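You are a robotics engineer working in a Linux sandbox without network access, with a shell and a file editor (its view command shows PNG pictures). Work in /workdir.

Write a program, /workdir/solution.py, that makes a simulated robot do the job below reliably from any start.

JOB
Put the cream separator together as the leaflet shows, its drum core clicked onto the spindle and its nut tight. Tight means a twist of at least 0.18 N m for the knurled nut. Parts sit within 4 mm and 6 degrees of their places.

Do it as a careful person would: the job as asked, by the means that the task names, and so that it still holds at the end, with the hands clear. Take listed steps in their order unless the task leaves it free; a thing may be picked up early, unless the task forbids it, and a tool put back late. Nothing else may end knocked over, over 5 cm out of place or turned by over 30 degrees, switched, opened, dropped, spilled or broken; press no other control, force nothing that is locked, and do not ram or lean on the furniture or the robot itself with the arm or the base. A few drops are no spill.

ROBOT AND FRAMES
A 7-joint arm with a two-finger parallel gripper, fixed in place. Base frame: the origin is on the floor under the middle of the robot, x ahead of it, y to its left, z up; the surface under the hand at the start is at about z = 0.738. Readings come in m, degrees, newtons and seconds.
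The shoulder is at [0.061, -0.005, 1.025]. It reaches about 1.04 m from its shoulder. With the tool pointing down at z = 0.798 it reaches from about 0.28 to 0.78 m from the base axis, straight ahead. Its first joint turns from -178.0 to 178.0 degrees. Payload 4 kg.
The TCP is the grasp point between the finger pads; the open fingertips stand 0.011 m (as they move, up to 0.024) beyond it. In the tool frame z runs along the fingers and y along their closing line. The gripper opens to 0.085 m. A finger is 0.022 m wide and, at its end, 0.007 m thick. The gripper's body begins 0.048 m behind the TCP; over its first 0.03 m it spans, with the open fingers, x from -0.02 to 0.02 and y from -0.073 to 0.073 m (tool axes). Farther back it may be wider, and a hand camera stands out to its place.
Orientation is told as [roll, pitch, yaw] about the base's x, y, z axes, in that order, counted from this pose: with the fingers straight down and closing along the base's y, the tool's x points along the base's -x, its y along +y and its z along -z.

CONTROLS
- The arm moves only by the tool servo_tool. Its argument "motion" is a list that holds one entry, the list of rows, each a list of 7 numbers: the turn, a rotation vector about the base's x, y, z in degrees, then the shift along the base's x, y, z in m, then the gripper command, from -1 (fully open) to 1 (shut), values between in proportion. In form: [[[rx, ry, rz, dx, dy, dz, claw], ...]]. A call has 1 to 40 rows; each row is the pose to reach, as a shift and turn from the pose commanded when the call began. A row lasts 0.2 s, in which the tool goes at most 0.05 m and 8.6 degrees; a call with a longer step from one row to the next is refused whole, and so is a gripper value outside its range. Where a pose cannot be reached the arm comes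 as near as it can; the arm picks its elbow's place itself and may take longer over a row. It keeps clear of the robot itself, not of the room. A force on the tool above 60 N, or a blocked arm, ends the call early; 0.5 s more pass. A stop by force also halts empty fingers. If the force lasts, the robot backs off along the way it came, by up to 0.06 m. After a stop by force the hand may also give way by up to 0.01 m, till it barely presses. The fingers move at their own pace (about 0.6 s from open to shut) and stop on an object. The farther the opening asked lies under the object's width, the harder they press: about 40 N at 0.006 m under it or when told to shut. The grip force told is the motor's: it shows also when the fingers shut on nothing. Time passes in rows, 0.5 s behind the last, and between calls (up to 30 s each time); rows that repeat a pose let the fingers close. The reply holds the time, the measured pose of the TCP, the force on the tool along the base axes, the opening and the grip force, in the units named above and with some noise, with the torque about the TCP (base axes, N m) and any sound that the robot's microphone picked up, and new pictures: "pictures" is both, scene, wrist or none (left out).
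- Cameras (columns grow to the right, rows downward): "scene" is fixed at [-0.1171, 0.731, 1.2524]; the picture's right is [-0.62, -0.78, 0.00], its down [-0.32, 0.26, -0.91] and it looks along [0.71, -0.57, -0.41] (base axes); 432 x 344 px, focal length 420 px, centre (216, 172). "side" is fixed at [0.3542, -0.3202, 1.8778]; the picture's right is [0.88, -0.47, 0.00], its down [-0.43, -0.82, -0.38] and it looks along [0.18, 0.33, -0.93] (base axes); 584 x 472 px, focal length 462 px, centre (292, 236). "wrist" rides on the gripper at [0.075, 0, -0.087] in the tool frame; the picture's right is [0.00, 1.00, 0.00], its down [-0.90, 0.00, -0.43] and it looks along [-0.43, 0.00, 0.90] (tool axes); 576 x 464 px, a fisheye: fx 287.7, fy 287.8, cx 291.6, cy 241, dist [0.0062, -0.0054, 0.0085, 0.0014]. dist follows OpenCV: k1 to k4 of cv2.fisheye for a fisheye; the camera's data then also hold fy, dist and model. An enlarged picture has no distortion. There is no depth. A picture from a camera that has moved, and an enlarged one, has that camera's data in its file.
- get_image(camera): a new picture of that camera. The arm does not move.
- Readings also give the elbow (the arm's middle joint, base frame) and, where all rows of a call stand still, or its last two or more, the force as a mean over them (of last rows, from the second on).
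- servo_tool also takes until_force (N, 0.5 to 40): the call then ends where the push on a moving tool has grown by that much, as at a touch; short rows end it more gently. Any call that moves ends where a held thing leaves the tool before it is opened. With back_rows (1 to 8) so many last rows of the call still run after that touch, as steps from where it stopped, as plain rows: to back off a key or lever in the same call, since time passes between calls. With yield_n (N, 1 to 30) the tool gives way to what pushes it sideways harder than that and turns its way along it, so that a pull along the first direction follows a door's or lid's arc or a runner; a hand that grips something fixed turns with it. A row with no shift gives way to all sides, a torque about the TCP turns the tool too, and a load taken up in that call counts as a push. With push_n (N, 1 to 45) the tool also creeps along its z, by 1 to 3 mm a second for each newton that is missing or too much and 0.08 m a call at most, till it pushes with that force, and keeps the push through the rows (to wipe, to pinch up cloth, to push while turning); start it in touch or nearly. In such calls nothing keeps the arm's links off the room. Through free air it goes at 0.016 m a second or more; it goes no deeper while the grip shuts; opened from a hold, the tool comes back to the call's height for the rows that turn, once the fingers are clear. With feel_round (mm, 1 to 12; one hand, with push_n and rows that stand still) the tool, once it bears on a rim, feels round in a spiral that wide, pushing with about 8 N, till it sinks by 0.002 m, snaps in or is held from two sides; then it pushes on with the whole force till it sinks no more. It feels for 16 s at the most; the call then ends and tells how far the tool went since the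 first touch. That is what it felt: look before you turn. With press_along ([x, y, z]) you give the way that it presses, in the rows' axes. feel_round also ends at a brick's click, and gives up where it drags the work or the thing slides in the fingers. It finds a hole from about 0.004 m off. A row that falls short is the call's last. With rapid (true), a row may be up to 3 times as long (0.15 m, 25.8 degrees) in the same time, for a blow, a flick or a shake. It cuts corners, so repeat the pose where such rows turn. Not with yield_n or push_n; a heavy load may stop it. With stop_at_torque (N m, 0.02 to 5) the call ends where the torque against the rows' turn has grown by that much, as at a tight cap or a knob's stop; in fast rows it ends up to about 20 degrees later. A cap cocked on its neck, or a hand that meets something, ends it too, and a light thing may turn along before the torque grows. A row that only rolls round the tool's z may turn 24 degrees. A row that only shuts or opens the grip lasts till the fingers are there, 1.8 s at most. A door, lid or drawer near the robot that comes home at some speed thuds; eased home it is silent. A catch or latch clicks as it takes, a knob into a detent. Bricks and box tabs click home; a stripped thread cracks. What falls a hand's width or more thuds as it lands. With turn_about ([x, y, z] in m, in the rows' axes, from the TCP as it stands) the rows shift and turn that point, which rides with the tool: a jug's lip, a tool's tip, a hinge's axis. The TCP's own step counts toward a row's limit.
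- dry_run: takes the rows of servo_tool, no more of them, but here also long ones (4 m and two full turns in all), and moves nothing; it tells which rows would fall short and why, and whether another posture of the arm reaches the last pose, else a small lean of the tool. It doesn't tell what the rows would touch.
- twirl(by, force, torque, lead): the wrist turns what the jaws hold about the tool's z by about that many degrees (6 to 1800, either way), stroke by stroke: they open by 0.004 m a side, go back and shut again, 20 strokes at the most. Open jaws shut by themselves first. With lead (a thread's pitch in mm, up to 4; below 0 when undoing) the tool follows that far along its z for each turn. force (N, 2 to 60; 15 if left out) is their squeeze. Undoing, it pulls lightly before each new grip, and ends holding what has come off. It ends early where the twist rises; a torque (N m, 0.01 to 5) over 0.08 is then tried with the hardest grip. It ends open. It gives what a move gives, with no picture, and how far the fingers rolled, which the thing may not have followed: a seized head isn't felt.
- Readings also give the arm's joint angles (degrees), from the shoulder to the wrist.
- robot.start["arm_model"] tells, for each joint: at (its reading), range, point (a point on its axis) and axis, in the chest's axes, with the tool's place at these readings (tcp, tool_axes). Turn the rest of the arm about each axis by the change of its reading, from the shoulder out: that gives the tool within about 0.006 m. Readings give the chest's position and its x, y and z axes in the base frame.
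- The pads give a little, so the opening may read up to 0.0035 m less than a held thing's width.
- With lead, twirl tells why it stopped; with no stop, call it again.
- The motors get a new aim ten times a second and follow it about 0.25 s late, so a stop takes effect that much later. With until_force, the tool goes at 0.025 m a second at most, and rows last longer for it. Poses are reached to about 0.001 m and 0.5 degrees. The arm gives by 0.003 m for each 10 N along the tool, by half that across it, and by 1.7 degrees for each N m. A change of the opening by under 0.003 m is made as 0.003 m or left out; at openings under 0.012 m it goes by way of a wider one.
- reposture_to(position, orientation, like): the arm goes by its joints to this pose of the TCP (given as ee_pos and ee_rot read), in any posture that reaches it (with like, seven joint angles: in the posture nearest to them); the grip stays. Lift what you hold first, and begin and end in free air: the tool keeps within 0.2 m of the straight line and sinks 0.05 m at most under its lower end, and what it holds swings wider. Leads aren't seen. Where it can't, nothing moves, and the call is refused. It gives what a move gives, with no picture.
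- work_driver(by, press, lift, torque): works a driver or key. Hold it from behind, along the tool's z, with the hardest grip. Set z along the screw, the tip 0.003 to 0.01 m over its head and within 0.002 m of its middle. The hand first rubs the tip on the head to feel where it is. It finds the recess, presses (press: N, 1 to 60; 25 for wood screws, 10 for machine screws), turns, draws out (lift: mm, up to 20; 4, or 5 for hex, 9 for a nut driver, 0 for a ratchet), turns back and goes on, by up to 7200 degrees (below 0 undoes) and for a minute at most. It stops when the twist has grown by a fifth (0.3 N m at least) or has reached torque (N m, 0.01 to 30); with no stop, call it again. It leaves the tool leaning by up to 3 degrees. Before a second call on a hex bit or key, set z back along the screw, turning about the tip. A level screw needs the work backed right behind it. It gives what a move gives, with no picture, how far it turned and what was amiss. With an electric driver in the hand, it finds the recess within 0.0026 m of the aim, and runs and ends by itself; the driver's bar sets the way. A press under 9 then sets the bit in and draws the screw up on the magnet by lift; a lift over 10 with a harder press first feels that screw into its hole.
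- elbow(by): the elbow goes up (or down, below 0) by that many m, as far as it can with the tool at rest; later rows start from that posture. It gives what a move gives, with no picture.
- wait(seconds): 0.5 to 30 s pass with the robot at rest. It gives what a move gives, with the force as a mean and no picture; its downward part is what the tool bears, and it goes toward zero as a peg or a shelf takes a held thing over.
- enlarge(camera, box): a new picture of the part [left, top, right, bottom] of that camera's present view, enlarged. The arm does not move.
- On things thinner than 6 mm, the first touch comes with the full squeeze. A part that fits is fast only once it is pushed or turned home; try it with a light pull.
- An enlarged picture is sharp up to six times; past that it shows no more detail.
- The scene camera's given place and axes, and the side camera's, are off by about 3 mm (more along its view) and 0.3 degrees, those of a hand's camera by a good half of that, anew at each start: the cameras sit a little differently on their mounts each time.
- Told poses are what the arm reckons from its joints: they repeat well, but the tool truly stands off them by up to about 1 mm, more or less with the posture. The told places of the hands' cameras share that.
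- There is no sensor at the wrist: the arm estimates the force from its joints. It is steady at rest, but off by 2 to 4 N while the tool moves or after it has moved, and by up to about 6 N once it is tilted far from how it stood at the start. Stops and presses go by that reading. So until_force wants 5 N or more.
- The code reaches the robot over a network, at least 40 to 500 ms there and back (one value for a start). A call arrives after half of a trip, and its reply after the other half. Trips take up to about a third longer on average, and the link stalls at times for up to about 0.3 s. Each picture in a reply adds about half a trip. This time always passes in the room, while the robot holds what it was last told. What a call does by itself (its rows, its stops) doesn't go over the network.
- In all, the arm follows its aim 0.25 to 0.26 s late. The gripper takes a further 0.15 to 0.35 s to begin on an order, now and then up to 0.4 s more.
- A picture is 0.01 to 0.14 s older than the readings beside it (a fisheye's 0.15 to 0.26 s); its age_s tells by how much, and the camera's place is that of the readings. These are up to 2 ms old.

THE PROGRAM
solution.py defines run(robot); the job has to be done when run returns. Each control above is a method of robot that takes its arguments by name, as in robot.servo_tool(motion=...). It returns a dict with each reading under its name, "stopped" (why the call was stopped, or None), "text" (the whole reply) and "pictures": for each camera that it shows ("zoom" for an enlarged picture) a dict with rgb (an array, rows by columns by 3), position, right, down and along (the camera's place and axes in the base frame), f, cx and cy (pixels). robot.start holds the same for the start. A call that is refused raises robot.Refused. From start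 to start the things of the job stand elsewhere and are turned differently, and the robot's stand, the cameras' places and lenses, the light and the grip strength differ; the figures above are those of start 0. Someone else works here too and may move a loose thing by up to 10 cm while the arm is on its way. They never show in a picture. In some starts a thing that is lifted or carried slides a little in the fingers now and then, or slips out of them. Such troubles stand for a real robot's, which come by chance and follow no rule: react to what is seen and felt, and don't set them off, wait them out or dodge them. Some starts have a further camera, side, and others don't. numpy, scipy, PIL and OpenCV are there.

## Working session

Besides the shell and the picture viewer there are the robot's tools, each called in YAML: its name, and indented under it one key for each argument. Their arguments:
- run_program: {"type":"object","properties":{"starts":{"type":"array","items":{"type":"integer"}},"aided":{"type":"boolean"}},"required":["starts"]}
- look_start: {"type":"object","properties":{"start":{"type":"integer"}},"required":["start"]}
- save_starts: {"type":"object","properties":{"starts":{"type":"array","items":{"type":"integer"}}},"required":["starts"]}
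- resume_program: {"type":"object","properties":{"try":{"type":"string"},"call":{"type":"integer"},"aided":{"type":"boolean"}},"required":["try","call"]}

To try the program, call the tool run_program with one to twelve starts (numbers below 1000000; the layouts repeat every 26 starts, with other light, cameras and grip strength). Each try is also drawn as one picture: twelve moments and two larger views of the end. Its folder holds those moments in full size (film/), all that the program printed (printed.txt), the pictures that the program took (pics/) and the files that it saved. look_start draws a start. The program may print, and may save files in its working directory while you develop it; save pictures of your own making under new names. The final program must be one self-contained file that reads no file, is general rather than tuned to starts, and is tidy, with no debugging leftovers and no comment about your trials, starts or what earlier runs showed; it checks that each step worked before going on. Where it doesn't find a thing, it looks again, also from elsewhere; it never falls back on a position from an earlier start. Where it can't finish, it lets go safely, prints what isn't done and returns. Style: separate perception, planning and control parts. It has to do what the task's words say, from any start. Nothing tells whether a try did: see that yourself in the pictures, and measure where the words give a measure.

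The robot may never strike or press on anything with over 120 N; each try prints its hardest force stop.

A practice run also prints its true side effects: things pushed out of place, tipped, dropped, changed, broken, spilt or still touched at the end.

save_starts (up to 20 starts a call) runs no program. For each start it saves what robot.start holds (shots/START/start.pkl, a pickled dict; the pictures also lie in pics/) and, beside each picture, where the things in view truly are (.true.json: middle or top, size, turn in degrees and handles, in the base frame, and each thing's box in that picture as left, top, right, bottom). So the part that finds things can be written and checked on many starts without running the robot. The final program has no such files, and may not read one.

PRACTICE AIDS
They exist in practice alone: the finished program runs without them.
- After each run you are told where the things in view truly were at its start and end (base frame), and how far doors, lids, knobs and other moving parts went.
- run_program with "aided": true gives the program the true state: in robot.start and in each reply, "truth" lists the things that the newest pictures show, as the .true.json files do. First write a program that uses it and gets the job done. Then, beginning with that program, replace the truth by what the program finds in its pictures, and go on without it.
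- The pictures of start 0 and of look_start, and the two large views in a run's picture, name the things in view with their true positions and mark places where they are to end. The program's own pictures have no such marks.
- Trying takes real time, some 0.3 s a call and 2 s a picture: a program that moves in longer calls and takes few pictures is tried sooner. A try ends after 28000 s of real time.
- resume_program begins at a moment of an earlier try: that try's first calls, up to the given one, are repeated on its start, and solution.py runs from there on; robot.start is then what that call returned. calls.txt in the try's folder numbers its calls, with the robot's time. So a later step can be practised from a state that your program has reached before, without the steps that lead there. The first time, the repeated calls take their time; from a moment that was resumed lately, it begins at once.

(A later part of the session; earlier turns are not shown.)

```bash
cd /workdir && cat src/g_control.py src/h_handling.py
```

```text
# ----------------------------------------------------------------------------------------------
# Control
# ----------------------------------------------------------------------------------------------

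TOLD_ZERO = np.diag([-1.0, 1.0, -1.0])
ROW_TIME, MOST_ROWS = 0.2, 40
BRISK, CARRYING, SLOW, CREEPING = 0.18, 0.12, 0.06, 0.04  # metres a second
NUT_TORQUE, NUT_LEAD = 0.3, 1.5
MOST_PUSH = 49


class Setback(Exception):
    """A step didn't work out, and may be tried again."""


class Arm:
    """The arm and its gripper, with the newest readings.

    aim is the pose that the arm was last told to hold. After a stop it isn't known, so it is
    reckoned anew from the readings at the ends of the next moves through free air.
    """

    def __init__(self, robot):
        self.robot = robot
        self.heard = []
        self.claw = -1.0
        self.take(robot.start)

    def call(self, control, **arguments):
        try:
            return control(**arguments)
        except self.robot.Refused as refusal:
            raise Setback(f"a call was refused ({refusal})") from refusal

    def take(self, reply, aim=None):
        axes = Rotation.from_euler("xyz", reply["ee_rot"], degrees=True).as_matrix() @ TOLD_ZERO
        self.pose = Pose(reply["ee_pos"], axes)
        self.force = np.array(reply["contact_force"], float)
        self.opening = reply["gripper_width"]
        if reply.get("heard"):
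            self.heard.append(str(reply["heard"]))
        if aim is None or reply["stopped"]:
            self.aim, self.readings = self.pose, 0
        else:
            self.aim = aim
        return reply

    def clicked(self):
        return any("snap" in sound or "click" in sound for sound in self.heard)

    def follow(self, poses, **options):
        """Runs through the poses, one to a row. Tells why it stopped early, if it did."""
        for first in range(0, len(poses), MOST_ROWS):
            stretch = poses[first:first + MOST_ROWS]
            rows = [[*np.degrees(step[3:]), *step[:3], self.claw]
                    for step in map(self.aim.step_to, stretch)]
            reply = self.call(self.robot.servo_tool, motion=[np.array(rows).tolist()], **options)
            if self.take(reply, stretch[-1])["stopped"]:
                return reply["stopped"]
        return None

    def move(self, *stations, speed=BRISK, rest=0):
        """Goes through free air by way of the stations, easing off and in."""
        way = [self.aim]
        for end in stations:
            way += between(way[-1], end, np.linspace(0, 1, 2 + 20 // len(stations))[1:])
        efforts = np.cumsum([0] + [
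            max(np.linalg.norm(b.p - a.p) / (speed * ROW_TIME),
                Rotation.from_matrix(b.R @ a.R.T).magnitude() / np.radians(7.5), 1e-6)
            for a, b in zip(way, way[1:])])
        steps = np.r_[0.3, 0.7, np.ones(int(efforts[-1])), 0.7, 0.3] if efforts[-1] > 0.5 else [1]
        marks = np.cumsum(steps) / np.sum(steps) * efforts[-1]
        columns = np.transpose([arm_coordinates(pose) for pose in way])
        rows = np.transpose([np.interp(marks, efforts, column) for column in columns])
        stopped = self.follow([*map(hand_at, rows)] + [stations[-1]] * rest)
        if stopped or np.linalg.norm(self.aim.p - self.pose.p) > 0.02:
            self.aim, self.readings = self.pose, 0
            raise Setback(stopped or "the arm fell short")
        self.readings += 1
        share = max(1 / self.readings, 0.15)
        self.aim = self.aim.nudged(share * self.aim.step_to(self.pose), self.aim.p)

    def feel_to(self, hand, force=8, step=3 * MM):
        """Goes straight to that pose, unless it meets that force. Tells how far short it ends."""
        count = int(np.linalg.norm(hand.p - self.aim.p) / step) + 2
        places = np.linspace(self.aim.p, hand.p, count)
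        self.follow([Pose(place, hand.R) for place in places[1:]], until_force=force)
        return (hand.p - self.pose.p) @ unit(hand.p - places[0])

    def ease(self):
        """Stops pressing down."""
        self.follow([self.aim.shifted(max(self.pose.p[2] - self.aim.p[2], 0) * Z)])

    def ask_opening(self, opening):
        """Sets the opening that the fingers take during the next move."""
        self.claw = float(np.clip(1 - 2 * opening / FULL_OPENING, -1, 1))

    def grip(self, opening):
        self.ask_opening(opening)
        self.follow([self.aim])

    def screw(self, degrees, torque, lead):
        """Turns what is between the fingers. Tells whether the twist rose to that torque."""
        reply = self.call(self.robot.twirl, by=degrees, force=20, torque=torque, lead=lead)
        self.take(reply)
        self.ask_opening(self.opening)
        return "torque asked for" in (reply["stopped"] or "")

    def lift_elbow(self):
        with contextlib.suppress(self.robot.Refused):
            self.take(self.robot.elbow(by=0.1))

    def unwind(self, hands):
        """Goes to the first of the poses that it can, with the elbow up and the wrist in the middle
        of its range."""
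        for hand in hands:
            angles = Rotation.from_matrix(hand.R @ TOLD_ZERO).as_euler("xyz", degrees=True)
            with contextlib.suppress(self.robot.Refused):
                return self.take(self.robot.reposture_to(
                    position=hand.p.tolist(), orientation=angles.tolist(),
                    like=[bearing(hand.p), 10, 0, 90, 0, 60, 0]))
        raise Setback("the arm finds no way into a working posture")


class Eye:
    """Takes pictures with the hand camera."""

    def __init__(self, arm):
        self.arm = arm
        self.mount = Pose()
        self.lens = Lens(arm.robot.start["pictures"]["wrist"])

    def wide(self):
        picture = self.arm.robot.get_image(camera="wrist")["pictures"]["wrist"]
        return View(picture, self.arm.opening, self.mount)

    def close(self, points, margin=8):
        """An enlarged picture that holds the points."""
        pixels = self.lens((self.arm.pose * CAMERA * self.mount).local(points))
        low, high = (np.clip(corner, 0, self.lens.size)
                     for corner in (pixels.min(0) - margin, pixels.max(0) + margin))
        half = np.maximum((high - low) / 2, 48)
        middle = np.clip((low + high) / 2, half, self.lens.size - half)
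        box = np.r_[middle - half, middle + half].astype(int).tolist()
        reply = self.arm.call(self.arm.robot.enlarge, camera="wrist", box=box)
        return View(reply["pictures"]["zoom"], self.arm.opening, self.mount)




class Handler:
    """Takes, carries, sets down and fastens the parts."""

    def __init__(self, arm, eye, bench):
        self.arm, self.eye, self.bench = arm, eye, bench
        self.grip = None

    def holding(self):
        return self.grip is not None and self.arm.opening > 1.2 * MM

    def go(self, hand):
        """Takes the hand and its load to that pose, over whatever is in the way."""
        self.arm.move(*self.bench.route(self.arm.aim, hand, self.grip),
                      speed=CARRYING if self.grip else BRISK, rest=1)

    def look_at_load(self):
        """Sees how the part sits in the hand, and notes that grip."""
        hand, grip = self.arm.pose, self.grip
        load = grip.load(hand)
        if not grip.blind:
            load = fit_in_hand(load, hand, self.eye.close(load.points, 25))
        if not self.holding() or not (grip.blind or load.match > 0.45):
            raise Setback(f"the {grip.shape.name} isn't in the hand as it was taken")
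        self.grip = replace(grip, hand=load.pose.inverse() * hand)
        return load

    def approach(self, thing, planner):
        """Hovers over a thing and looks at it again, until a planned transfer suits what is seen."""
        bench = self.bench
        for _, plan in zip(range(3), iter(lambda: planner(thing), None)):
            self.arm.ask_opening(plan.grip.opening)
            self.go(hover(thing, plan.grip).shifted(plan.aside))
            view = self.eye.close(thing.points, 15)
            seen = fit_again(thing, view, bench.others(thing))
            if not borne_out(seen, [view]):
                bench.phantoms.append(thing)
                raise Setback(f"the {thing.shape.name} isn't where it was")
            thing.pose = seen.pose
            if bench.cost_at(thing, plan.grip, 0) < np.inf:
                return plan
        raise Setback(f"there is no way to take the {thing.shape.name}")

    def grasp(self, thing, grip):
        arm, hand, over = self.arm, thing.pose * grip.hand, hover(thing, grip)
        arm.move(over, speed=SLOW)
        if arm.feel_to(hand) > 3 * MM:
            self.bench.snags.append(hand)
            raise Setback(f"the hand met something on its way to the {thing.shape.name}")
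        arm.grip(0)
        if abs(arm.opening - grip.width) > 3.5 * MM or arm.opening < 1.2 * MM:
            self.bench.snags.append(hand)
            arm.grip(grip.opening)
            raise Setback(f"the fingers didn't close on the {thing.shape.name}")
        self.bench.loose.remove(thing)
        self.grip = grip

    def put(self, goal):
        """Lets the load down onto the goal by feel."""
        arm, rise = self.arm, self.bench.rise_over(goal)
        self.go((goal.pose * self.grip.hand).shifted(rise * Z))
        for aside in np.vstack([np.zeros((2, 3)), 1.3 * MM * spokes(4)]):
            self.look_at_load()
            hand = (goal.pose * self.grip.hand).shifted(aside)
            arm.move(hand.shifted((rise - 0.008) * Z), hand.shifted((rise - 0.017) * Z),
                     speed=CREEPING)
            if (arm.feel_to(hand.shifted(-2 * MM * Z)) < 3.7 * MM
                    or self.look_at_load().middle[2] < goal.middle[2] + 2.5 * MM):
                return
            arm.move(arm.aim.shifted((hand.p[2] + rise - arm.aim.p[2]) * Z), speed=CREEPING)
        raise Setback(f"the {goal.shape.name} doesn't go down into its place")

    def let_go(self):
        self.arm.ease()
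        self.arm.grip(self.grip.opening)
        self.grip = None
        self.arm.move(self.arm.aim.shifted(0.05 * upward(self.arm.aim)), speed=SLOW)

    def carry(self, thing, planner):
        """Takes a thing to where the planner wants it, and tells where that is."""
        bench, plan = self.bench, self.approach(thing, planner)
        self.grasp(thing, plan.grip)
        lifted = self.arm.aim.shifted(
            (bench.rise_over(thing) if bench.on_stack(thing) else LOW_LIFT) * Z)
        self.arm.move(lifted, lifted.shifted(plan.aside), lifted.shifted(plan.aside + 0.01 * Z),
                      speed=CREEPING)
        self.put(plan.goal)
        self.let_go()
        return plan.goal

    def empty(self):
        """Gets the hand up and empty: what it still holds is set down on the table."""
        arm = self.arm
        arm.move(arm.aim.shifted(0.03 * (Z if self.grip else upward(arm.aim))), speed=CREEPING)
        if self.holding():
            place = self.bench.refuge(self.grip.load(arm.pose), self.grip)
            if place:
                self.go((place.pose * self.grip.hand).shifted(0.05 * Z))
            height = self.grip.load(arm.aim).points[:, 2].min() - self.bench.table
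            arm.feel_to(arm.aim.shifted(-(height + 5 * MM) * Z))
            self.let_go()
        self.grip = None

    def press(self, thing, is_home):
        """Presses on a part's top with shut fingers, harder and harder, until it is home."""
        arm, touch = self.arm, poke(thing.crown)
        arm.ask_opening(0)
        self.go(touch.shifted(HOVER * Z))
        arm.move(touch.shifted(0.004 * Z), speed=SLOW)
        for depth in np.arange(4, 65, 4) * MM:
            home = is_home(touch.p[2] - arm.pose.p[2])
            stopped = arm.follow([touch.shifted((left - depth) * Z) for left in (2 * MM, 0)])
            if home or stopped or arm.force[2] > MOST_PUSH:
                break
        arm.move(touch.shifted(HOVER * Z), speed=SLOW)

    def click_core(self, core):
        self.press(core, lambda sunk: self.arm.clicked())
        if not self.arm.clicked():
            raise Setback("the drum core didn't click")

    def tighten_nut(self, nut):
        arm, hold = self.arm, HOLDS[NUT][0]
        hand = Pose(nut.pose.p + (hold.floor * MM + fingertip(hold.width * MM)) * Z,
                    hand_axes(bearing(nut.middle)))
        arm.ask_opening((hold.width + 2 * hold.play) * MM)
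        self.go(hand.shifted(0.035 * Z))
        arm.move(hand.shifted(0.015 * Z), speed=SLOW)
        if arm.feel_to(hand) > 3 * MM:
            raise Setback("the fingers met something on their way to the nut")
        tight = any(arm.screw(1800, NUT_TORQUE, NUT_LEAD) for _ in range(3))
        arm.move(arm.aim.shifted(0.04 * Z), speed=SLOW)
        if not tight:
            raise Setback("the nut doesn't get tight")

    def push_stopper(self, stopper, seat):
        """Turns the stopper where it stands until its handle lies right, and pushes it home."""
        if abs(turn_to(stopper, seat)) > 3:
            plan = self.approach(stopper, lambda thing: self.bench.transfer(thing, thing))
            self.grasp(stopper, plan.grip)
            held = self.look_at_load()
            self.arm.move(self.arm.aim.turned(turn(Z, turn_to(held, seat)), held.crown))
            self.let_go()
        way = stopper.pose.p[2] - seat.pose.p[2]
        if way > 2 * MM:
            self.press(stopper, lambda sunk: sunk > way - 2 * MM)

    def fasten(self, thing, seat):
        if thing.shape is CORE:
            self.click_core(thing)
        elif thing.shape is NUT:
            self.tighten_nut(thing)
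        else:
            self.push_stopper(thing, seat)


def scan(arm, eye, stations, height):
    """Wide views from these radii and bearings."""
    for radius, toward in stations:
        arm.move(overlook(radius, toward, height), rest=1)
        yield eye.wide()


def find_housing(arm, eye):
    bearings, views = (40, 10, 65, -20, -45, 90, -70), []
    arm.unwind(overlook(radius, toward, TOLD_TABLE + height)
               for radius, height in ((0.36, 0.3), (0.44, 0.26), (0.44, 0.38))
               for toward in bearings)
    for view in scan(arm, eye, [(0.36, toward) for toward in bearings], TOLD_TABLE + 0.3):
        views.append(view)
        housing = spot_housing(views, TOLD_TABLE) if len(views) > 1 else None
        if housing and housing.match > 0.4:
            return housing
    raise Setback("the motor housing is nowhere to be seen")


def measure_housing(arm, eye):
    """Finds the housing and its label, and learns how the camera sits on the hand."""
    housing = find_housing(arm, eye)
    arm.move(front_view(housing), rest=1)
    label, pads, views = eye.close(housing.points), eye.close(arm.pose(OPEN_PADS.points), 20), []
    for distance, twist, lean, slant in ((0.26, -80, 35, 25), (0.18, -80, 5, 0), (0.17, 0, 25, 10),
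                                         (0.18, 80, 5, 0), (0.26, 80, 35, 25)):
        hand = viewpoint(housing.crown, distance, bearing(housing.middle) + twist, lean, slant)
        if in_reach(hand):
            arm.move(hand, rest=1)
            views.append(eye.close(housing.points[HOUSING.points[:, 2] > 0.07]))
    mount, housing = calibrate(housing, views, pads)
    label.camera = label.told * mount
    faced = face_housing(label, housing)
    if housing.match < 0.5 or faced.match < 0.3:
        raise Setback("the motor housing and its label can't be made out")
    eye.mount = mount
    return faced


class Scout:
    """Moves the camera about, to find the loose parts and to check the stack."""

    def __init__(self, arm, eye, bench):
        self.arm, self.eye, self.bench = arm, eye, bench
        self.patterns = itertools.cycle([(0, 1), (0.04, 0.85), (-0.03, 1.2)])

    def go(self, hand):
        self.arm.ask_opening(FULL_OPENING)
        self.arm.lift_elbow()
        self.arm.move(*self.bench.route(self.arm.aim, hand), rest=1)

    def inspect(self, expected):
        """Looks at a part from two sides. Tells how it stands, or None if it isn't there."""
        top, views = np.append(expected.middle[:2], expected.top + 2 * MM), []
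        for side in (-1, 1):
            hand = self.bench.lookout(top + expected.shape.radius * spokes(12),
                                      0.19 + expected.shape.size / 2,
                                      side * np.array([50, 30, 85, 120, 15]))
            if hand:
                self.go(hand)
                views.append(self.eye.close(expected.points, 20))
        others = self.bench.others(expected)
        thing = fit_freely(expected, views, others) if views else None
        return thing if thing and borne_out(thing, views) and not is_among(thing, others) else None

    def check_seat(self):
        """Notes and tells what rests on the next seat."""
        bench, seat = self.bench, self.bench.seats[0]
        bench.loose = [thing for thing in bench.loose if not bench.on_stack(thing)]
        thing = self.inspect(seat.shifted(UNFASTENED.get(seat.shape, 0) / 2 * Z))
        if thing is None or thing.pose.p[2] < seat.pose.p[2] - 4.5 * MM:
            return None
        bench.loose.insert(0, thing)
        return thing

    def chart_table(self):
        """Wide views of the table, from other places each time."""
        bench, (shift, spread) = self.bench, next(self.patterns)
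        stations = [(radius + shift, bearing(bench.housing.middle) + aside * spread)
                    for radius, aside in ((0.36, 4), (0.36, -18), (0.36, -42), (0.62, -42),
                                          (0.62, -20), (0.62, 2), (0.62, 22), (0.36, 28))]
        height = max(bench.table + 0.31, *(thing.top + 0.05 for thing in bench.surmised()))
        self.go(overlook(*stations[0], height))
        self.arm.unwind([self.arm.aim])
        return Chart(list(scan(self.arm, self.eye, stations, height)))

    def glimpses(self, shape, near):
        """Looks closely at one place after another, and tells of each thing like that shape."""
        for place in self.bench.hiding_places(near):
            hand = self.bench.lookout(place + 0.012 * (Z + spokes(8)), 0.3, (0, 50, -50, 100, -100))
            if hand:
                self.go(hand)
                view = self.eye.close(place + (0.045 + shape.size) * spokes(8))
                thing = spot_fallen(shape, view, place, self.bench.others())
                if borne_out(thing, [view]):
                    yield thing

    def search(self):
        """Finds the loose things afresh."""
        bench, near, former = self.bench, self.arm.pose.p, self.bench.loose
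        seated, chart = self.check_seat(), self.chart_table()
        bench.loose = [seated] if seated else []
        found = take_stock(chart, bench.table, bench.missing() + [STAND], bench.others(),
                           bench.phantoms)
        bench.loose += [thing for thing in found if thing.upright]
        bench.note_bare(chart.bare(bench.table))
        for shape in bench.missing():
            hints = [thing for thing in spot(shape, chart, bench.table, bench.others())[:2] + former
                     if thing.shape is shape and not is_among(thing, bench.loose)]
            sightings = map(self.inspect, itertools.chain(hints, self.glimpses(shape, near)))
            bench.loose[:0] = itertools.islice(filter(None, sightings), 1)

    def review(self):
        """Looks at the parts that only rest on the stack, from the bottom up. Tells each seat, and
        what is seen on it."""
        bench = self.bench
        built = [thing.shape for thing in bench.others() if bench.on_stack(thing)]
        if CREAM_SPOUT in built:
            self.go(front_view(bench.housing))
        for seat in (seat for seat in bench.stack if seat.shape in COVERS):
            if COVERS[seat.shape] not in built:
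                yield seat, self.inspect(seat)
            elif seat.shape in SPOUTS:
                yield seat, fit_spin(seat, [self.eye.close(seat.points)], [], bench.others(seat))
            elif seat.shape is FLOAT and STOPPER not in built:
                self.go(viewpoint(seat.crown, 0.23, bearing(seat.crown), 25, 0))
                yield seat, seat.shifted(stem_offset(self.eye.close(seat.crown[None]), seat))

    def first_fault(self):
        """The lowest seat whose part has been knocked out of place, or None."""
        return next((seat for seat, thing in self.review()
                     if thing is None or misfit(thing, seat) > 1.1), None)
```

```bash
cd /workdir && cat src/j_job.py src/z_debug.py; cat n.sh; cat my/probe3.py
```

```text
# ----------------------------------------------------------------------------------------------
# Job
# ----------------------------------------------------------------------------------------------

MOST_SETBACKS = 7  # in a row
MOST_STEPS = 30


def persist(step):
    """Tries a step until it works. The step is told whether an earlier attempt went wrong."""
    for attempt in range(MOST_SETBACKS):
        try:
            return step(attempt > 0)
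        except Setback as trouble:
            print(f"Setback: {trouble}.")
    raise Setback("too many setbacks in a row")


class Job:
    """Builds the separator part by part."""

    def __init__(self, robot):
        arm = self.arm = Arm(robot)
        eye = Eye(arm)
        self.bench = Bench(persist(lambda again: measure_housing(arm, eye)))
        self.handler, self.scout = Handler(arm, eye, self.bench), Scout(arm, eye, self.bench)

    def find(self, shape):
        thing = self.bench.part(shape)
        if thing is None:
            raise Setback(f"the {shape.name} is nowhere to be seen")
        return thing

    def shift(self, thing, planner):
        """Carries a thing, and keeps track of it. Tells whether it went onto the stack."""
        self.arm.heard.clear()
        placed = self.handler.carry(thing, planner)
        self.bench.loose.insert(0, placed)
        if not placed.upright:
            self.scout.search()
        return self.bench.on_stack(placed)

    def make_room(self):
        """Moves away each part that the stack would shut in by the time that it is due."""
        bench = self.bench
        for index, seat in list(enumerate(bench.seats))[1:]:
            thing = bench.part(seat.shape)
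            if thing and level_distance(thing.middle, seat.middle) < 0.25:
                later = bench.after(index).transfer(thing, seat) if thing.upright else None
                if later is None or later.cost > 8:
                    plan = bench.stopover(thing)
                    if plan and (later is None or plan.cost < later.cost - 3):
                        self.shift(thing, bench.stopover)

    def bring(self, shape):
        """Brings a part onto the stack, by way of the table if one grip won't do."""
        if not any(self.shift(self.find(shape), self.bench.toward_seat) for _ in range(4)):
            raise Setback(f"no grip brings the {shape.name} to its seat")

    def clear_seat(self):
        """Sets aside the part that lies on the next seat, if one does."""
        thing = self.bench.part(self.bench.seats[0].shape)
        if thing and self.bench.on_stack(thing):
            self.shift(thing, self.bench.stopover)

    def mend(self):
        """Takes the stack down to the lowest part that has been knocked out of place."""
        bench = self.bench
        while True:
            if bench.seats[0].shape is HOPPER:
                self.clear_seat()
            fault = self.scout.first_fault()
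            if fault is None:
                return
            print(f"The {fault.shape.name} has shifted, and is fitted anew.")
            while fault in bench.stack:
                self.clear_seat()
                bench.seats.insert(0, bench.stack.pop())
                self.scout.check_seat()

    def fit_next(self, again):
        """One attempt at the leaflet's next step; again tells that an earlier one went wrong."""
        bench, seat = self.bench, self.bench.seats[0]
        if again:
            self.handler.empty()
        if again or bench.part(seat.shape) is None:
            self.scout.search()
        thing = self.find(seat.shape)
        if not has_arrived(thing, seat):
            if again or seat.shape is STOPPER:
                self.mend()
                seat = bench.seats[0]
            if seat.shape in (MILK_SPOUT, HOPPER):
                self.make_room()
            self.bring(seat.shape)
            thing = self.scout.check_seat()
        if seat.shape in UNFASTENED and thing and has_arrived(thing, seat):
            self.handler.fasten(thing, seat)
            thing = self.scout.check_seat()
        if thing is None or misfit(thing, seat) > 1:
            raise Setback(f"the {seat.shape.name} doesn't sit as it should")
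        bench.loose.remove(thing)
        bench.stack.append(bench.seats.pop(0))

    def build(self):
        """Goes through the leaflet and draws the hand back. Tells which seats aren't in order."""
        bench, fault = self.bench, None
        with contextlib.suppress(Setback):
            for _ in range(MOST_STEPS):
                if bench.seats:
                    persist(self.fit_next)
            fault = persist(lambda again: self.scout.first_fault())
        with contextlib.suppress(Setback):
            persist(lambda again: self.handler.empty())
            self.scout.go(overlook(0.33, bearing(bench.housing.middle), bench.table + 0.33))
        return [fault] * bool(fault) + bench.seats


def run(robot):
    try:
        undone = [seat.shape for seat in Job(robot).build()]
    except Setback:
        undone = [shape for shape, _, _ in LEAFLET]
    if undone:
        print("Not done:", ", ".join(shape.name for shape in undone))
    else:
        print("The cream separator is put together.")


import pickle as _pk, time as _tm, builtins as _bi
LOG = []
def note(*a):
    open('notes.txt', 'a').write(' '.join('[' + ' '.join('%.1f' % v for v in x) + ']' if isinstance(x, np.ndarray) else ('%.2f' % x if isinstance(x, float) else str(x)) for x in a) + '\n')
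def print(*a):
    note('!!', *a); _bi.print(*[str(x)[:110] for x in a])
_view_init = View.__init__
def _vi(self, picture, opening, mount):
    _view_init(self, picture, opening, mount)
    self.index = len(LOG)
    LOG.append(dict(picture, w=opening, mount=(mount.p, mount.R), fits=[]))
View.__init__ = _vi
def mark(view, thing, label=''):
    LOG[view.index]['fits'].append((label, thing.shape.name, thing.pose.p, thing.pose.R, thing.match))
def rv(R): return Rotation.from_matrix(R).as_rotvec(degrees=True)
def _wrap(owner, name, after):
    f = owner[name] if isinstance(owner, dict) else getattr(owner, name)
    def g(*a, **k):
        t0 = _tm.process_time(); r = f(*a, **k); _S['dt'] = _tm.process_time() - t0; after(r, *a, **k); return r
    owner.__setitem__(name, g) if isinstance(owner, dict) else setattr(owner, name, g)
_S = {}
def _take(r, s, reply, aim=None):
    _S['reply'] = reply
    if 'out of reach' in reply['text'] and aim is not None: note('  SHORT', np.array(reply['joint angles']), reply['text'].split('as the arm can:')[1].split(chr(10))[0][:150])
    if 'fingers rolled' in reply: note('  twirl t', reply['t'], reply['fingers rolled'], reply['strokes'], s.pose.p * 1e3, reply['stopped'], reply.get('heard', ''))
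_wrap(Arm, 'take', _take)
_wrap(Arm, 'follow', lambda r, s, poses, **o: note('    t', _S['reply']['t'], 'n', len(poses), 'feel' if o else '', 'p', s.pose.p * 1e3, 'err', (s.pose.p - poses[-1].p) * 1e3, 'F', s.force, 'w %.1f' % (s.opening * 1e3), (r or '')[:75], 'HEARD ' + str(_S['reply']['heard']) if _S['reply'].get('heard') else ''))
def _co(h):
    c = arm_coordinates(h); return 'r%.2f tw%.0f lean%.0f' % (c[0], c[3], np.degrees(np.linalg.norm(c[4:])))
_wrap(Bench, 'transfer', lambda r, s, t, g: s.on_stack(g) and note('plan', t.shape.name, 'n', len(s.stack), *(['None'] if r is None else [_co(t.pose * r.grip.hand), '->', _co(r.goal.pose * r.grip.hand), 'aside', r.aside * 1e3, 'cost', float(r.cost)]), 'cpu', _S['dt']))
_le = Arm.lift_elbow
def _le2(s):
    j, t = np.array(_S['reply']['joint angles']), _S['reply']['t']; _le(s)
    note('    t elbow', _S['reply']['t'] - t, j[:3], np.array(_S['reply']['joint angles'])[:3], (s.pose.p - s.aim.p) * 1e3, _S['reply']['stopped'])
Arm.lift_elbow = _le2
_G = globals()
_wrap(_G, 'fit_again', lambda r, t, v, o: (mark(v, r, 'pick'), note('  seen', v.index, (r.pose.p - t.pose.p) * 1e3, wrap(r.pose.yaw - t.pose.yaw), 'm', r.match)))
_wrap(_G, 'fit_in_hand', lambda r, g, h, v: (mark(v, r, 'held'), note('  held', v.index, (r.pose(g.pose.local(h(.016 * Z))) - h(.016 * Z)) @ h.R * 1e3, rv(r.pose.R @ g.pose.R.T) @ h.R, 'm', r.match)))
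_wrap(_G, 'fit_freely', lambda r, g, V, o: ([mark(v, r, 'insp') for v in V], note('  insp', g.shape.name, V[0].index, (r.pose.p - g.pose.p) * 1e3, 'tilt', r.pose.tilt, 'yaw', wrap(r.pose.yaw - g.pose.yaw), 'm', r.match, 'cpu', _S['dt'])))
_wrap(_G, 'take_stock', lambda r, c, *a: note('stock', c.views[0].index, *['%s %.0f,%.0f %.2f' % (t.shape.name.split()[-1], *t.pose.p[:2] * 1e3, t.match) for t in r], 'cpu', _S['dt']))
_wrap(_G, 'spot_housing', lambda r, *a: r and note('spot housing', r.pose.p * 1e3, r.match))
_wrap(_G, 'face_housing', lambda r, v, h: (mark(v, r, 'label'), note('housing', r.pose.p * 1e3, r.pose.yaw, r.match, h.match)))
_wrap(_G, 'spot_fallen', lambda r, sh, v, p, o: (mark(v, r, 'hunt'), note('  hunt', sh.name, v.index, p * 1e3, r.middle * 1e3, 'tilt', r.pose.tilt, 'm', r.match, 'cpu', _S['dt'])))
_wrap(_G, 'stem_offset', lambda r, v, s: (mark(v, s.shifted(r), 'peer'), note('  peer', v.index, r * 1e3)))
_wrap(_G, 'fit_spin', lambda r, t, V, f, o=(): len(f) or (mark(V[0], r, 'tube'), note('  tube', V[0].index, wrap(r.pose.yaw - t.pose.yaw), 'm', r.match)))
_wrap(Bench, 'stopover', lambda r, s, t: note('stopover', t.shape.name, 'tilt', t.pose.tilt, *(['None'] if r is None else [_co(t.pose * r.grip.hand), '->', _co(r.goal.pose * r.grip.hand), r.goal.middle * 1e3, 'tilt', r.goal.pose.tilt, 'w', r.grip.width * 1e3, 'cost', float(r.cost)]), 'cpu', _S['dt']))
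_run = run
def run(robot):
    try: _run(robot)
    except Exception:
        import traceback; note(traceback.format_exc()); raise
    finally:
        note('end cpu', _tm.process_time(), 'pictures', len(LOG))
        _pk.dump(LOG, open('log.pkl', 'wb'))
#!/bin/bash
# usage: n.sh 025 8  -> notes without elbow noise
grep -v 'can: row 1$\|^chest\|^joints allow\|t elbow' /workdir/runs/$1_start$2/notes.txt


def run(robot):
    arm = Arm(robot); arm.claw = 1.0
    def look(tag):
        tr = robot.get_image(camera='scene')['truth']
        tr = tr if isinstance(tr, list) else sum(tr.values(), [])
        _bi.print(tag, np.round(arm.pose.p * 1e3, 1), arm.force, *['%s %d,%d,%d %d' % (t['name'].split()[-1][:2], *[round(1e3 * c) for c in t['centre']], t['yaw']) for t in tr if t['name'].split()[-1] in ('spout', 'chamber', 'float', 'hopper')])
    look('start')
    arm.grip(0.017); look('opened')
    arm.move(arm.aim.shifted(0.05 * upward(arm.aim)), speed=SLOW); look('up')
```

```bash
cd /workdir && cat src/c_perception.py
```

```text
# ----------------------------------------------------------------------------------------------
# Perception
# ----------------------------------------------------------------------------------------------

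ANY_WAY = np.eye(6)
SHIFTS, TURNS = ANY_WAY[:3], ANY_WAY[3:]
LEVEL, YAW = SHIFTS[:2], TURNS[2]


def colour_share(rgb, colour):
    """How much each colour value is of the named hue, from 0 to 1, whatever its brightness."""
    red, green, blue = np.moveaxis(rgb / (rgb.max(-1, keepdims=True) + 8.0), -1, 0)
    if colour == "blue":
        amount = np.minimum(blue - red - 0.15, 2 * (blue - green) + 0.2)
    elif colour == "yellow":
        amount = np.minimum(np.minimum(red, green) - blue - 0.2, red - blue - 0.35)
    elif colour == "brass":
        amount = np.minimum(1.5 * (np.minimum(red, green) - blue - 0.13), red - blue - 0.27)
    else:
        amount = red - np.maximum(green, blue) - 0.35
    return np.clip(amount / 0.2, 0, 1).astype(np.float32)


class Lens:
    """Maps points in a camera's own frame to pixels."""

    def __init__(self, picture):
        self.focal = np.array([picture["f"], picture.get("fy", picture["f"])])
        self.centre = np.array([picture["cx"], picture["cy"]]) - 0.5
        self.fisheye = picture["dist"] if picture.get("model") == "fisheye" else None
        self.size = np.array(picture["rgb"].shape[1::-1])

    def __call__(self, points):
        across, depth = points[..., :2], points[..., 2:]
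        if self.fisheye is None:
            return self.centre + self.focal * across / np.maximum(depth, 5 * MM)
        off_axis = np.hypot(across[..., :1], across[..., 1:]) + 1e-9
        angle = np.arctan2(off_axis, depth)
        bent = angle * np.polyval([*self.fisheye[::-1], 1], angle ** 2)
        return self.centre + self.focal * across * bent / off_axis


class View:
    """One picture of the hand camera. mount is the camera's true pose in its told frame."""

    def __init__(self, picture, opening, mount):
        left, _, right = np.linalg.svd(
            np.column_stack([picture["right"], picture["down"], picture["along"]]))
        self.told = Pose(picture["position"], left @ right)
        self.camera = self.told * mount
        self.lens = Lens(picture)
        self.rgb = picture["rgb"].astype(np.float32)
        self.tones = np.sqrt(self.rgb * 110 / np.percentile(self.rgb, 60).clip(50, 200) + 10)
        self.clear = self._clear_of_hand(opening, CAMERA * mount)
        self._fields = {}

    def _clear_of_hand(self, opening, camera):
        clear = np.ones(self.rgb.shape[:2], np.uint8)
        if self.lens.fisheye is not None:
            clear = cv2.circle(0 * clear, self.lens.centre.astype(int).tolist(),
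                               int(1.08 * self.lens.focal[0]), 1, -1)
        for block in (*finger_blocks(opening), PALM):
            grown = Block(block.low / MM - 1, block.high / MM + 1)
            pixels = self.lens(camera.local(grown.corners)).astype(np.int32)
            cv2.fillConvexPoly(clear, cv2.convexHull(pixels), 0)
        return clear

    def project(self, points):
        return self.lens(self.camera.local(points))

    def pixel_size(self, point):
        """What one pixel spans at that point."""
        across = self.camera.R[:, 0] * MM
        return MM / np.linalg.norm(self.project(point + across) - self.project(point))

    @staticmethod
    def sample(image, pixels):
        shape = pixels.shape[:-1] + image.shape[2:]
        if not pixels.size:
            return np.zeros(shape, image.dtype)
        grid = np.asarray(pixels, np.float32).reshape(len(pixels), -1, 2)
        return cv2.remap(image, grid, None, cv2.INTER_LINEAR).reshape(shape)

    def shows(self, points):
        return self.sample(self.clear, self.project(points)) > 0

    def field(self, blur):
        blur = round(2 * blur) / 2
        if blur not in self._fields:
            self._fields[blur] = edge_field(self.tones, blur) * self.clear[..., None]
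        return self._fields[blur]


def edge_field(tones, blur, faint=0.5):
    """Cosine and sine of twice the gradient's angle, near zero where the gradient is faint."""
    smooth = cv2.GaussianBlur(tones, (0, 0), blur)
    gx, gy = (cv2.Sobel(smooth, -1, *order, scale=blur * 0.3) for order in ((1, 0), (0, 1)))
    xx, yy, xy = (np.einsum("ijk,ijk->ij", a, b) for a, b in ((gx, gx), (gy, gy), (gx, gy)))
    return np.dstack([xx - yy, 2 * xy]) / (xx + yy + faint ** 2)[..., None]


def motion_rates(view, points, about):
    """How the points' pixels move with a small shift and turn: an array of (point, 2, 6)."""
    pixels = view.project(points)
    by_shift = np.stack([view.project(points + 1e-5 * axis) - pixels for axis in (X, Y, Z)], -1)
    by_shift /= 1e-5
    return np.concatenate([by_shift, np.cross((points - about)[:, None], by_shift)], -1)


class Trace:
    """A thing's outline laid over one view, and the edges that the picture has near it."""

    def __init__(self, thing, view, others=()):
        points, directions = thing.outline(view.camera.p, others)
        shown = view.shows(points)
        self.view = view
        self.points = thing.pose.local(points[shown])
        self.directions = directions[shown] @ thing.pose.R
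        self.pixel = view.pixel_size(thing.middle)
        self.lay(thing)

    def lay(self, thing):
        points = thing.pose(self.points)
        self.pixels = self.view.project(points)
        self.rates = motion_rates(self.view, points, thing.middle)
        along = unit(np.einsum("nij,nj->ni", self.rates[..., :3], self.directions @ thing.pose.R.T))
        self.normals = along[:, ::-1] * [1, -1]
        self.slopes = np.einsum("ni,nij->nj", self.normals, self.rates) * self.pixel

    def votes(self, steps, spacing):
        """For each trial step, how well the picture's edges line up with the moved outline."""
        some = slice(None, None, 1 + len(self.points) // 250)
        pixels = self.pixels[some] + np.einsum("nij,sj->sni", self.rates[some], steps)
        found = View.sample(self.view.field(max(1.0, 0.4 * spacing / self.pixel)), pixels)
        nx, ny = self.normals[some].T
        agreement = found[..., 0] * (nx * nx - ny * ny) + found[..., 1] * 2 * nx * ny
        return agreement.mean(1) * len(self.points)

    def gaps(self, span):
        """For each outline point, the way along its normal to an edge: infinite if none is near."""
        reach = int(np.ceil(span / self.pixel)) + 2
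        offsets = np.arange(-reach - 3, reach + 4)
        pixels = self.pixels[:, None] + offsets[:, None] * self.normals[:, None]
        aside = 1.5 * self.normals[:, None, ::-1] * [1, -1]
        left, mid, right = (View.sample(self.view.tones, pixels + k * aside) for k in (-1, 0, 1))
        line = (left + mid + right) / 3
        across = np.linalg.norm(line[:, 4:] + line[:, 3:-1] - line[:, 1:-3] - line[:, :-4], axis=-1)
        along = 2 * np.linalg.norm(right - left, axis=-1)[:, 3:-3]
        before, strength, after = across[:, :-2], across[:, 1:-1], across[:, 2:]
        peak = (strength >= before) & (strength > after) & (strength > np.maximum(0.7, 1.5 * along))
        places = offsets[3:-3] + 0.5 * (after - before) / (2 * strength - before - after + 1e-6)
        places = np.where(peak, places * self.pixel, np.inf)
        worth = np.sqrt(strength) * np.exp(-(places / max(span, 2 * self.pixel)) ** 2 * 2)
        return places[np.arange(len(places)), worth.argmax(1)]

    def equations(self, span):
        """Weighted linear equations for the step that brings the outline onto the edges."""
        gaps = self.gaps(span)
        near = np.isfinite(gaps)
        weights = 1 / (1 + (gaps[near] / max(0.4 * span, 0.7 * self.pixel)) ** 2)
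        weights /= max(self.pixel, 0.2 * MM)
        return self.slopes[near] * weights[:, None], gaps[near] * weights

    def hits(self):
        limit = max(0.4 * MM, 0.8 * self.pixel)
        return np.abs(self.gaps(limit)) < limit


def lay_over(thing, views, others=()):
    traces = [Trace(thing, view, others) for view in views]
    return [trace for trace in traces if len(trace.points) > 20]


def settle(thing, traces, freedoms):
    """Moves the thing, in the ways that it is free to move, until its outline lies on the edges."""
    freedoms = np.array(freedoms)
    for span in (1.2 * MM, 1.2 * MM, 0.8 * MM, 0.8 * MM, 0.5 * MM, 0.5 * MM):
        for trace in traces:
            trace.lay(thing)
        slopes, gaps = (np.concatenate(column)
                        for column in zip(*(trace.equations(span) for trace in traces)))
        slopes = slopes @ freedoms.T
        damping = freedoms @ np.diag([1 / MM] * 3 + [1 / 0.03] * 3) ** 2 @ freedoms.T
        step = np.linalg.solve(slopes.T @ slopes + damping, slopes.T @ gaps) @ freedoms
        thing = Thing(thing.shape, thing.pose.nudged(step, thing.middle))
    for trace in traces:
        trace.lay(thing)
    thing.match = float(np.concatenate([trace.hits() for trace in traces]).mean())
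    return thing


def fit(guess, views, freedoms, search=(), others=(), finest=MM):
    """The pose near a guess that matches the views best.

    search lists the motions, each as long as it may be, that are combed through first.
    """
    traces = lay_over(guess, views, others)
    if not traces:
        return Thing(guess.shape, guess.pose)
    if not len(search):
        return settle(guess, traces, freedoms)
    search = np.array(search)
    travel = np.max([np.percentile(np.abs(trace.slopes @ search.T), 90, axis=0)
                     for trace in traces], axis=0)
    spacing = finest
    while np.prod(2 * np.ceil(travel / spacing) + 1) > 10000:
        spacing *= 1.2
    halves = np.ceil(travel / spacing).astype(int).clip(1)
    cells = np.array(list(itertools.product(*(range(-half, half + 1) for half in halves))))
    search = search / halves[:, None]
    votes = sum(trace.votes(cells @ search, spacing) for trace in traces)
    fits = []
    for _ in range(3):
        cell = cells[votes.argmax()]
        start = Thing(guess.shape, guess.pose.nudged(cell @ search, guess.middle))
        fits.append(fit(start, views, freedoms, search, others, spacing / 2) if spacing > 1.5 * MM
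                    else settle(start, traces, freedoms))
        votes[np.abs(cells - cell).max(1) < 2] = -np.inf
    return fit(max(fits, key=lambda thing: thing.match), views, freedoms, others=others)
```

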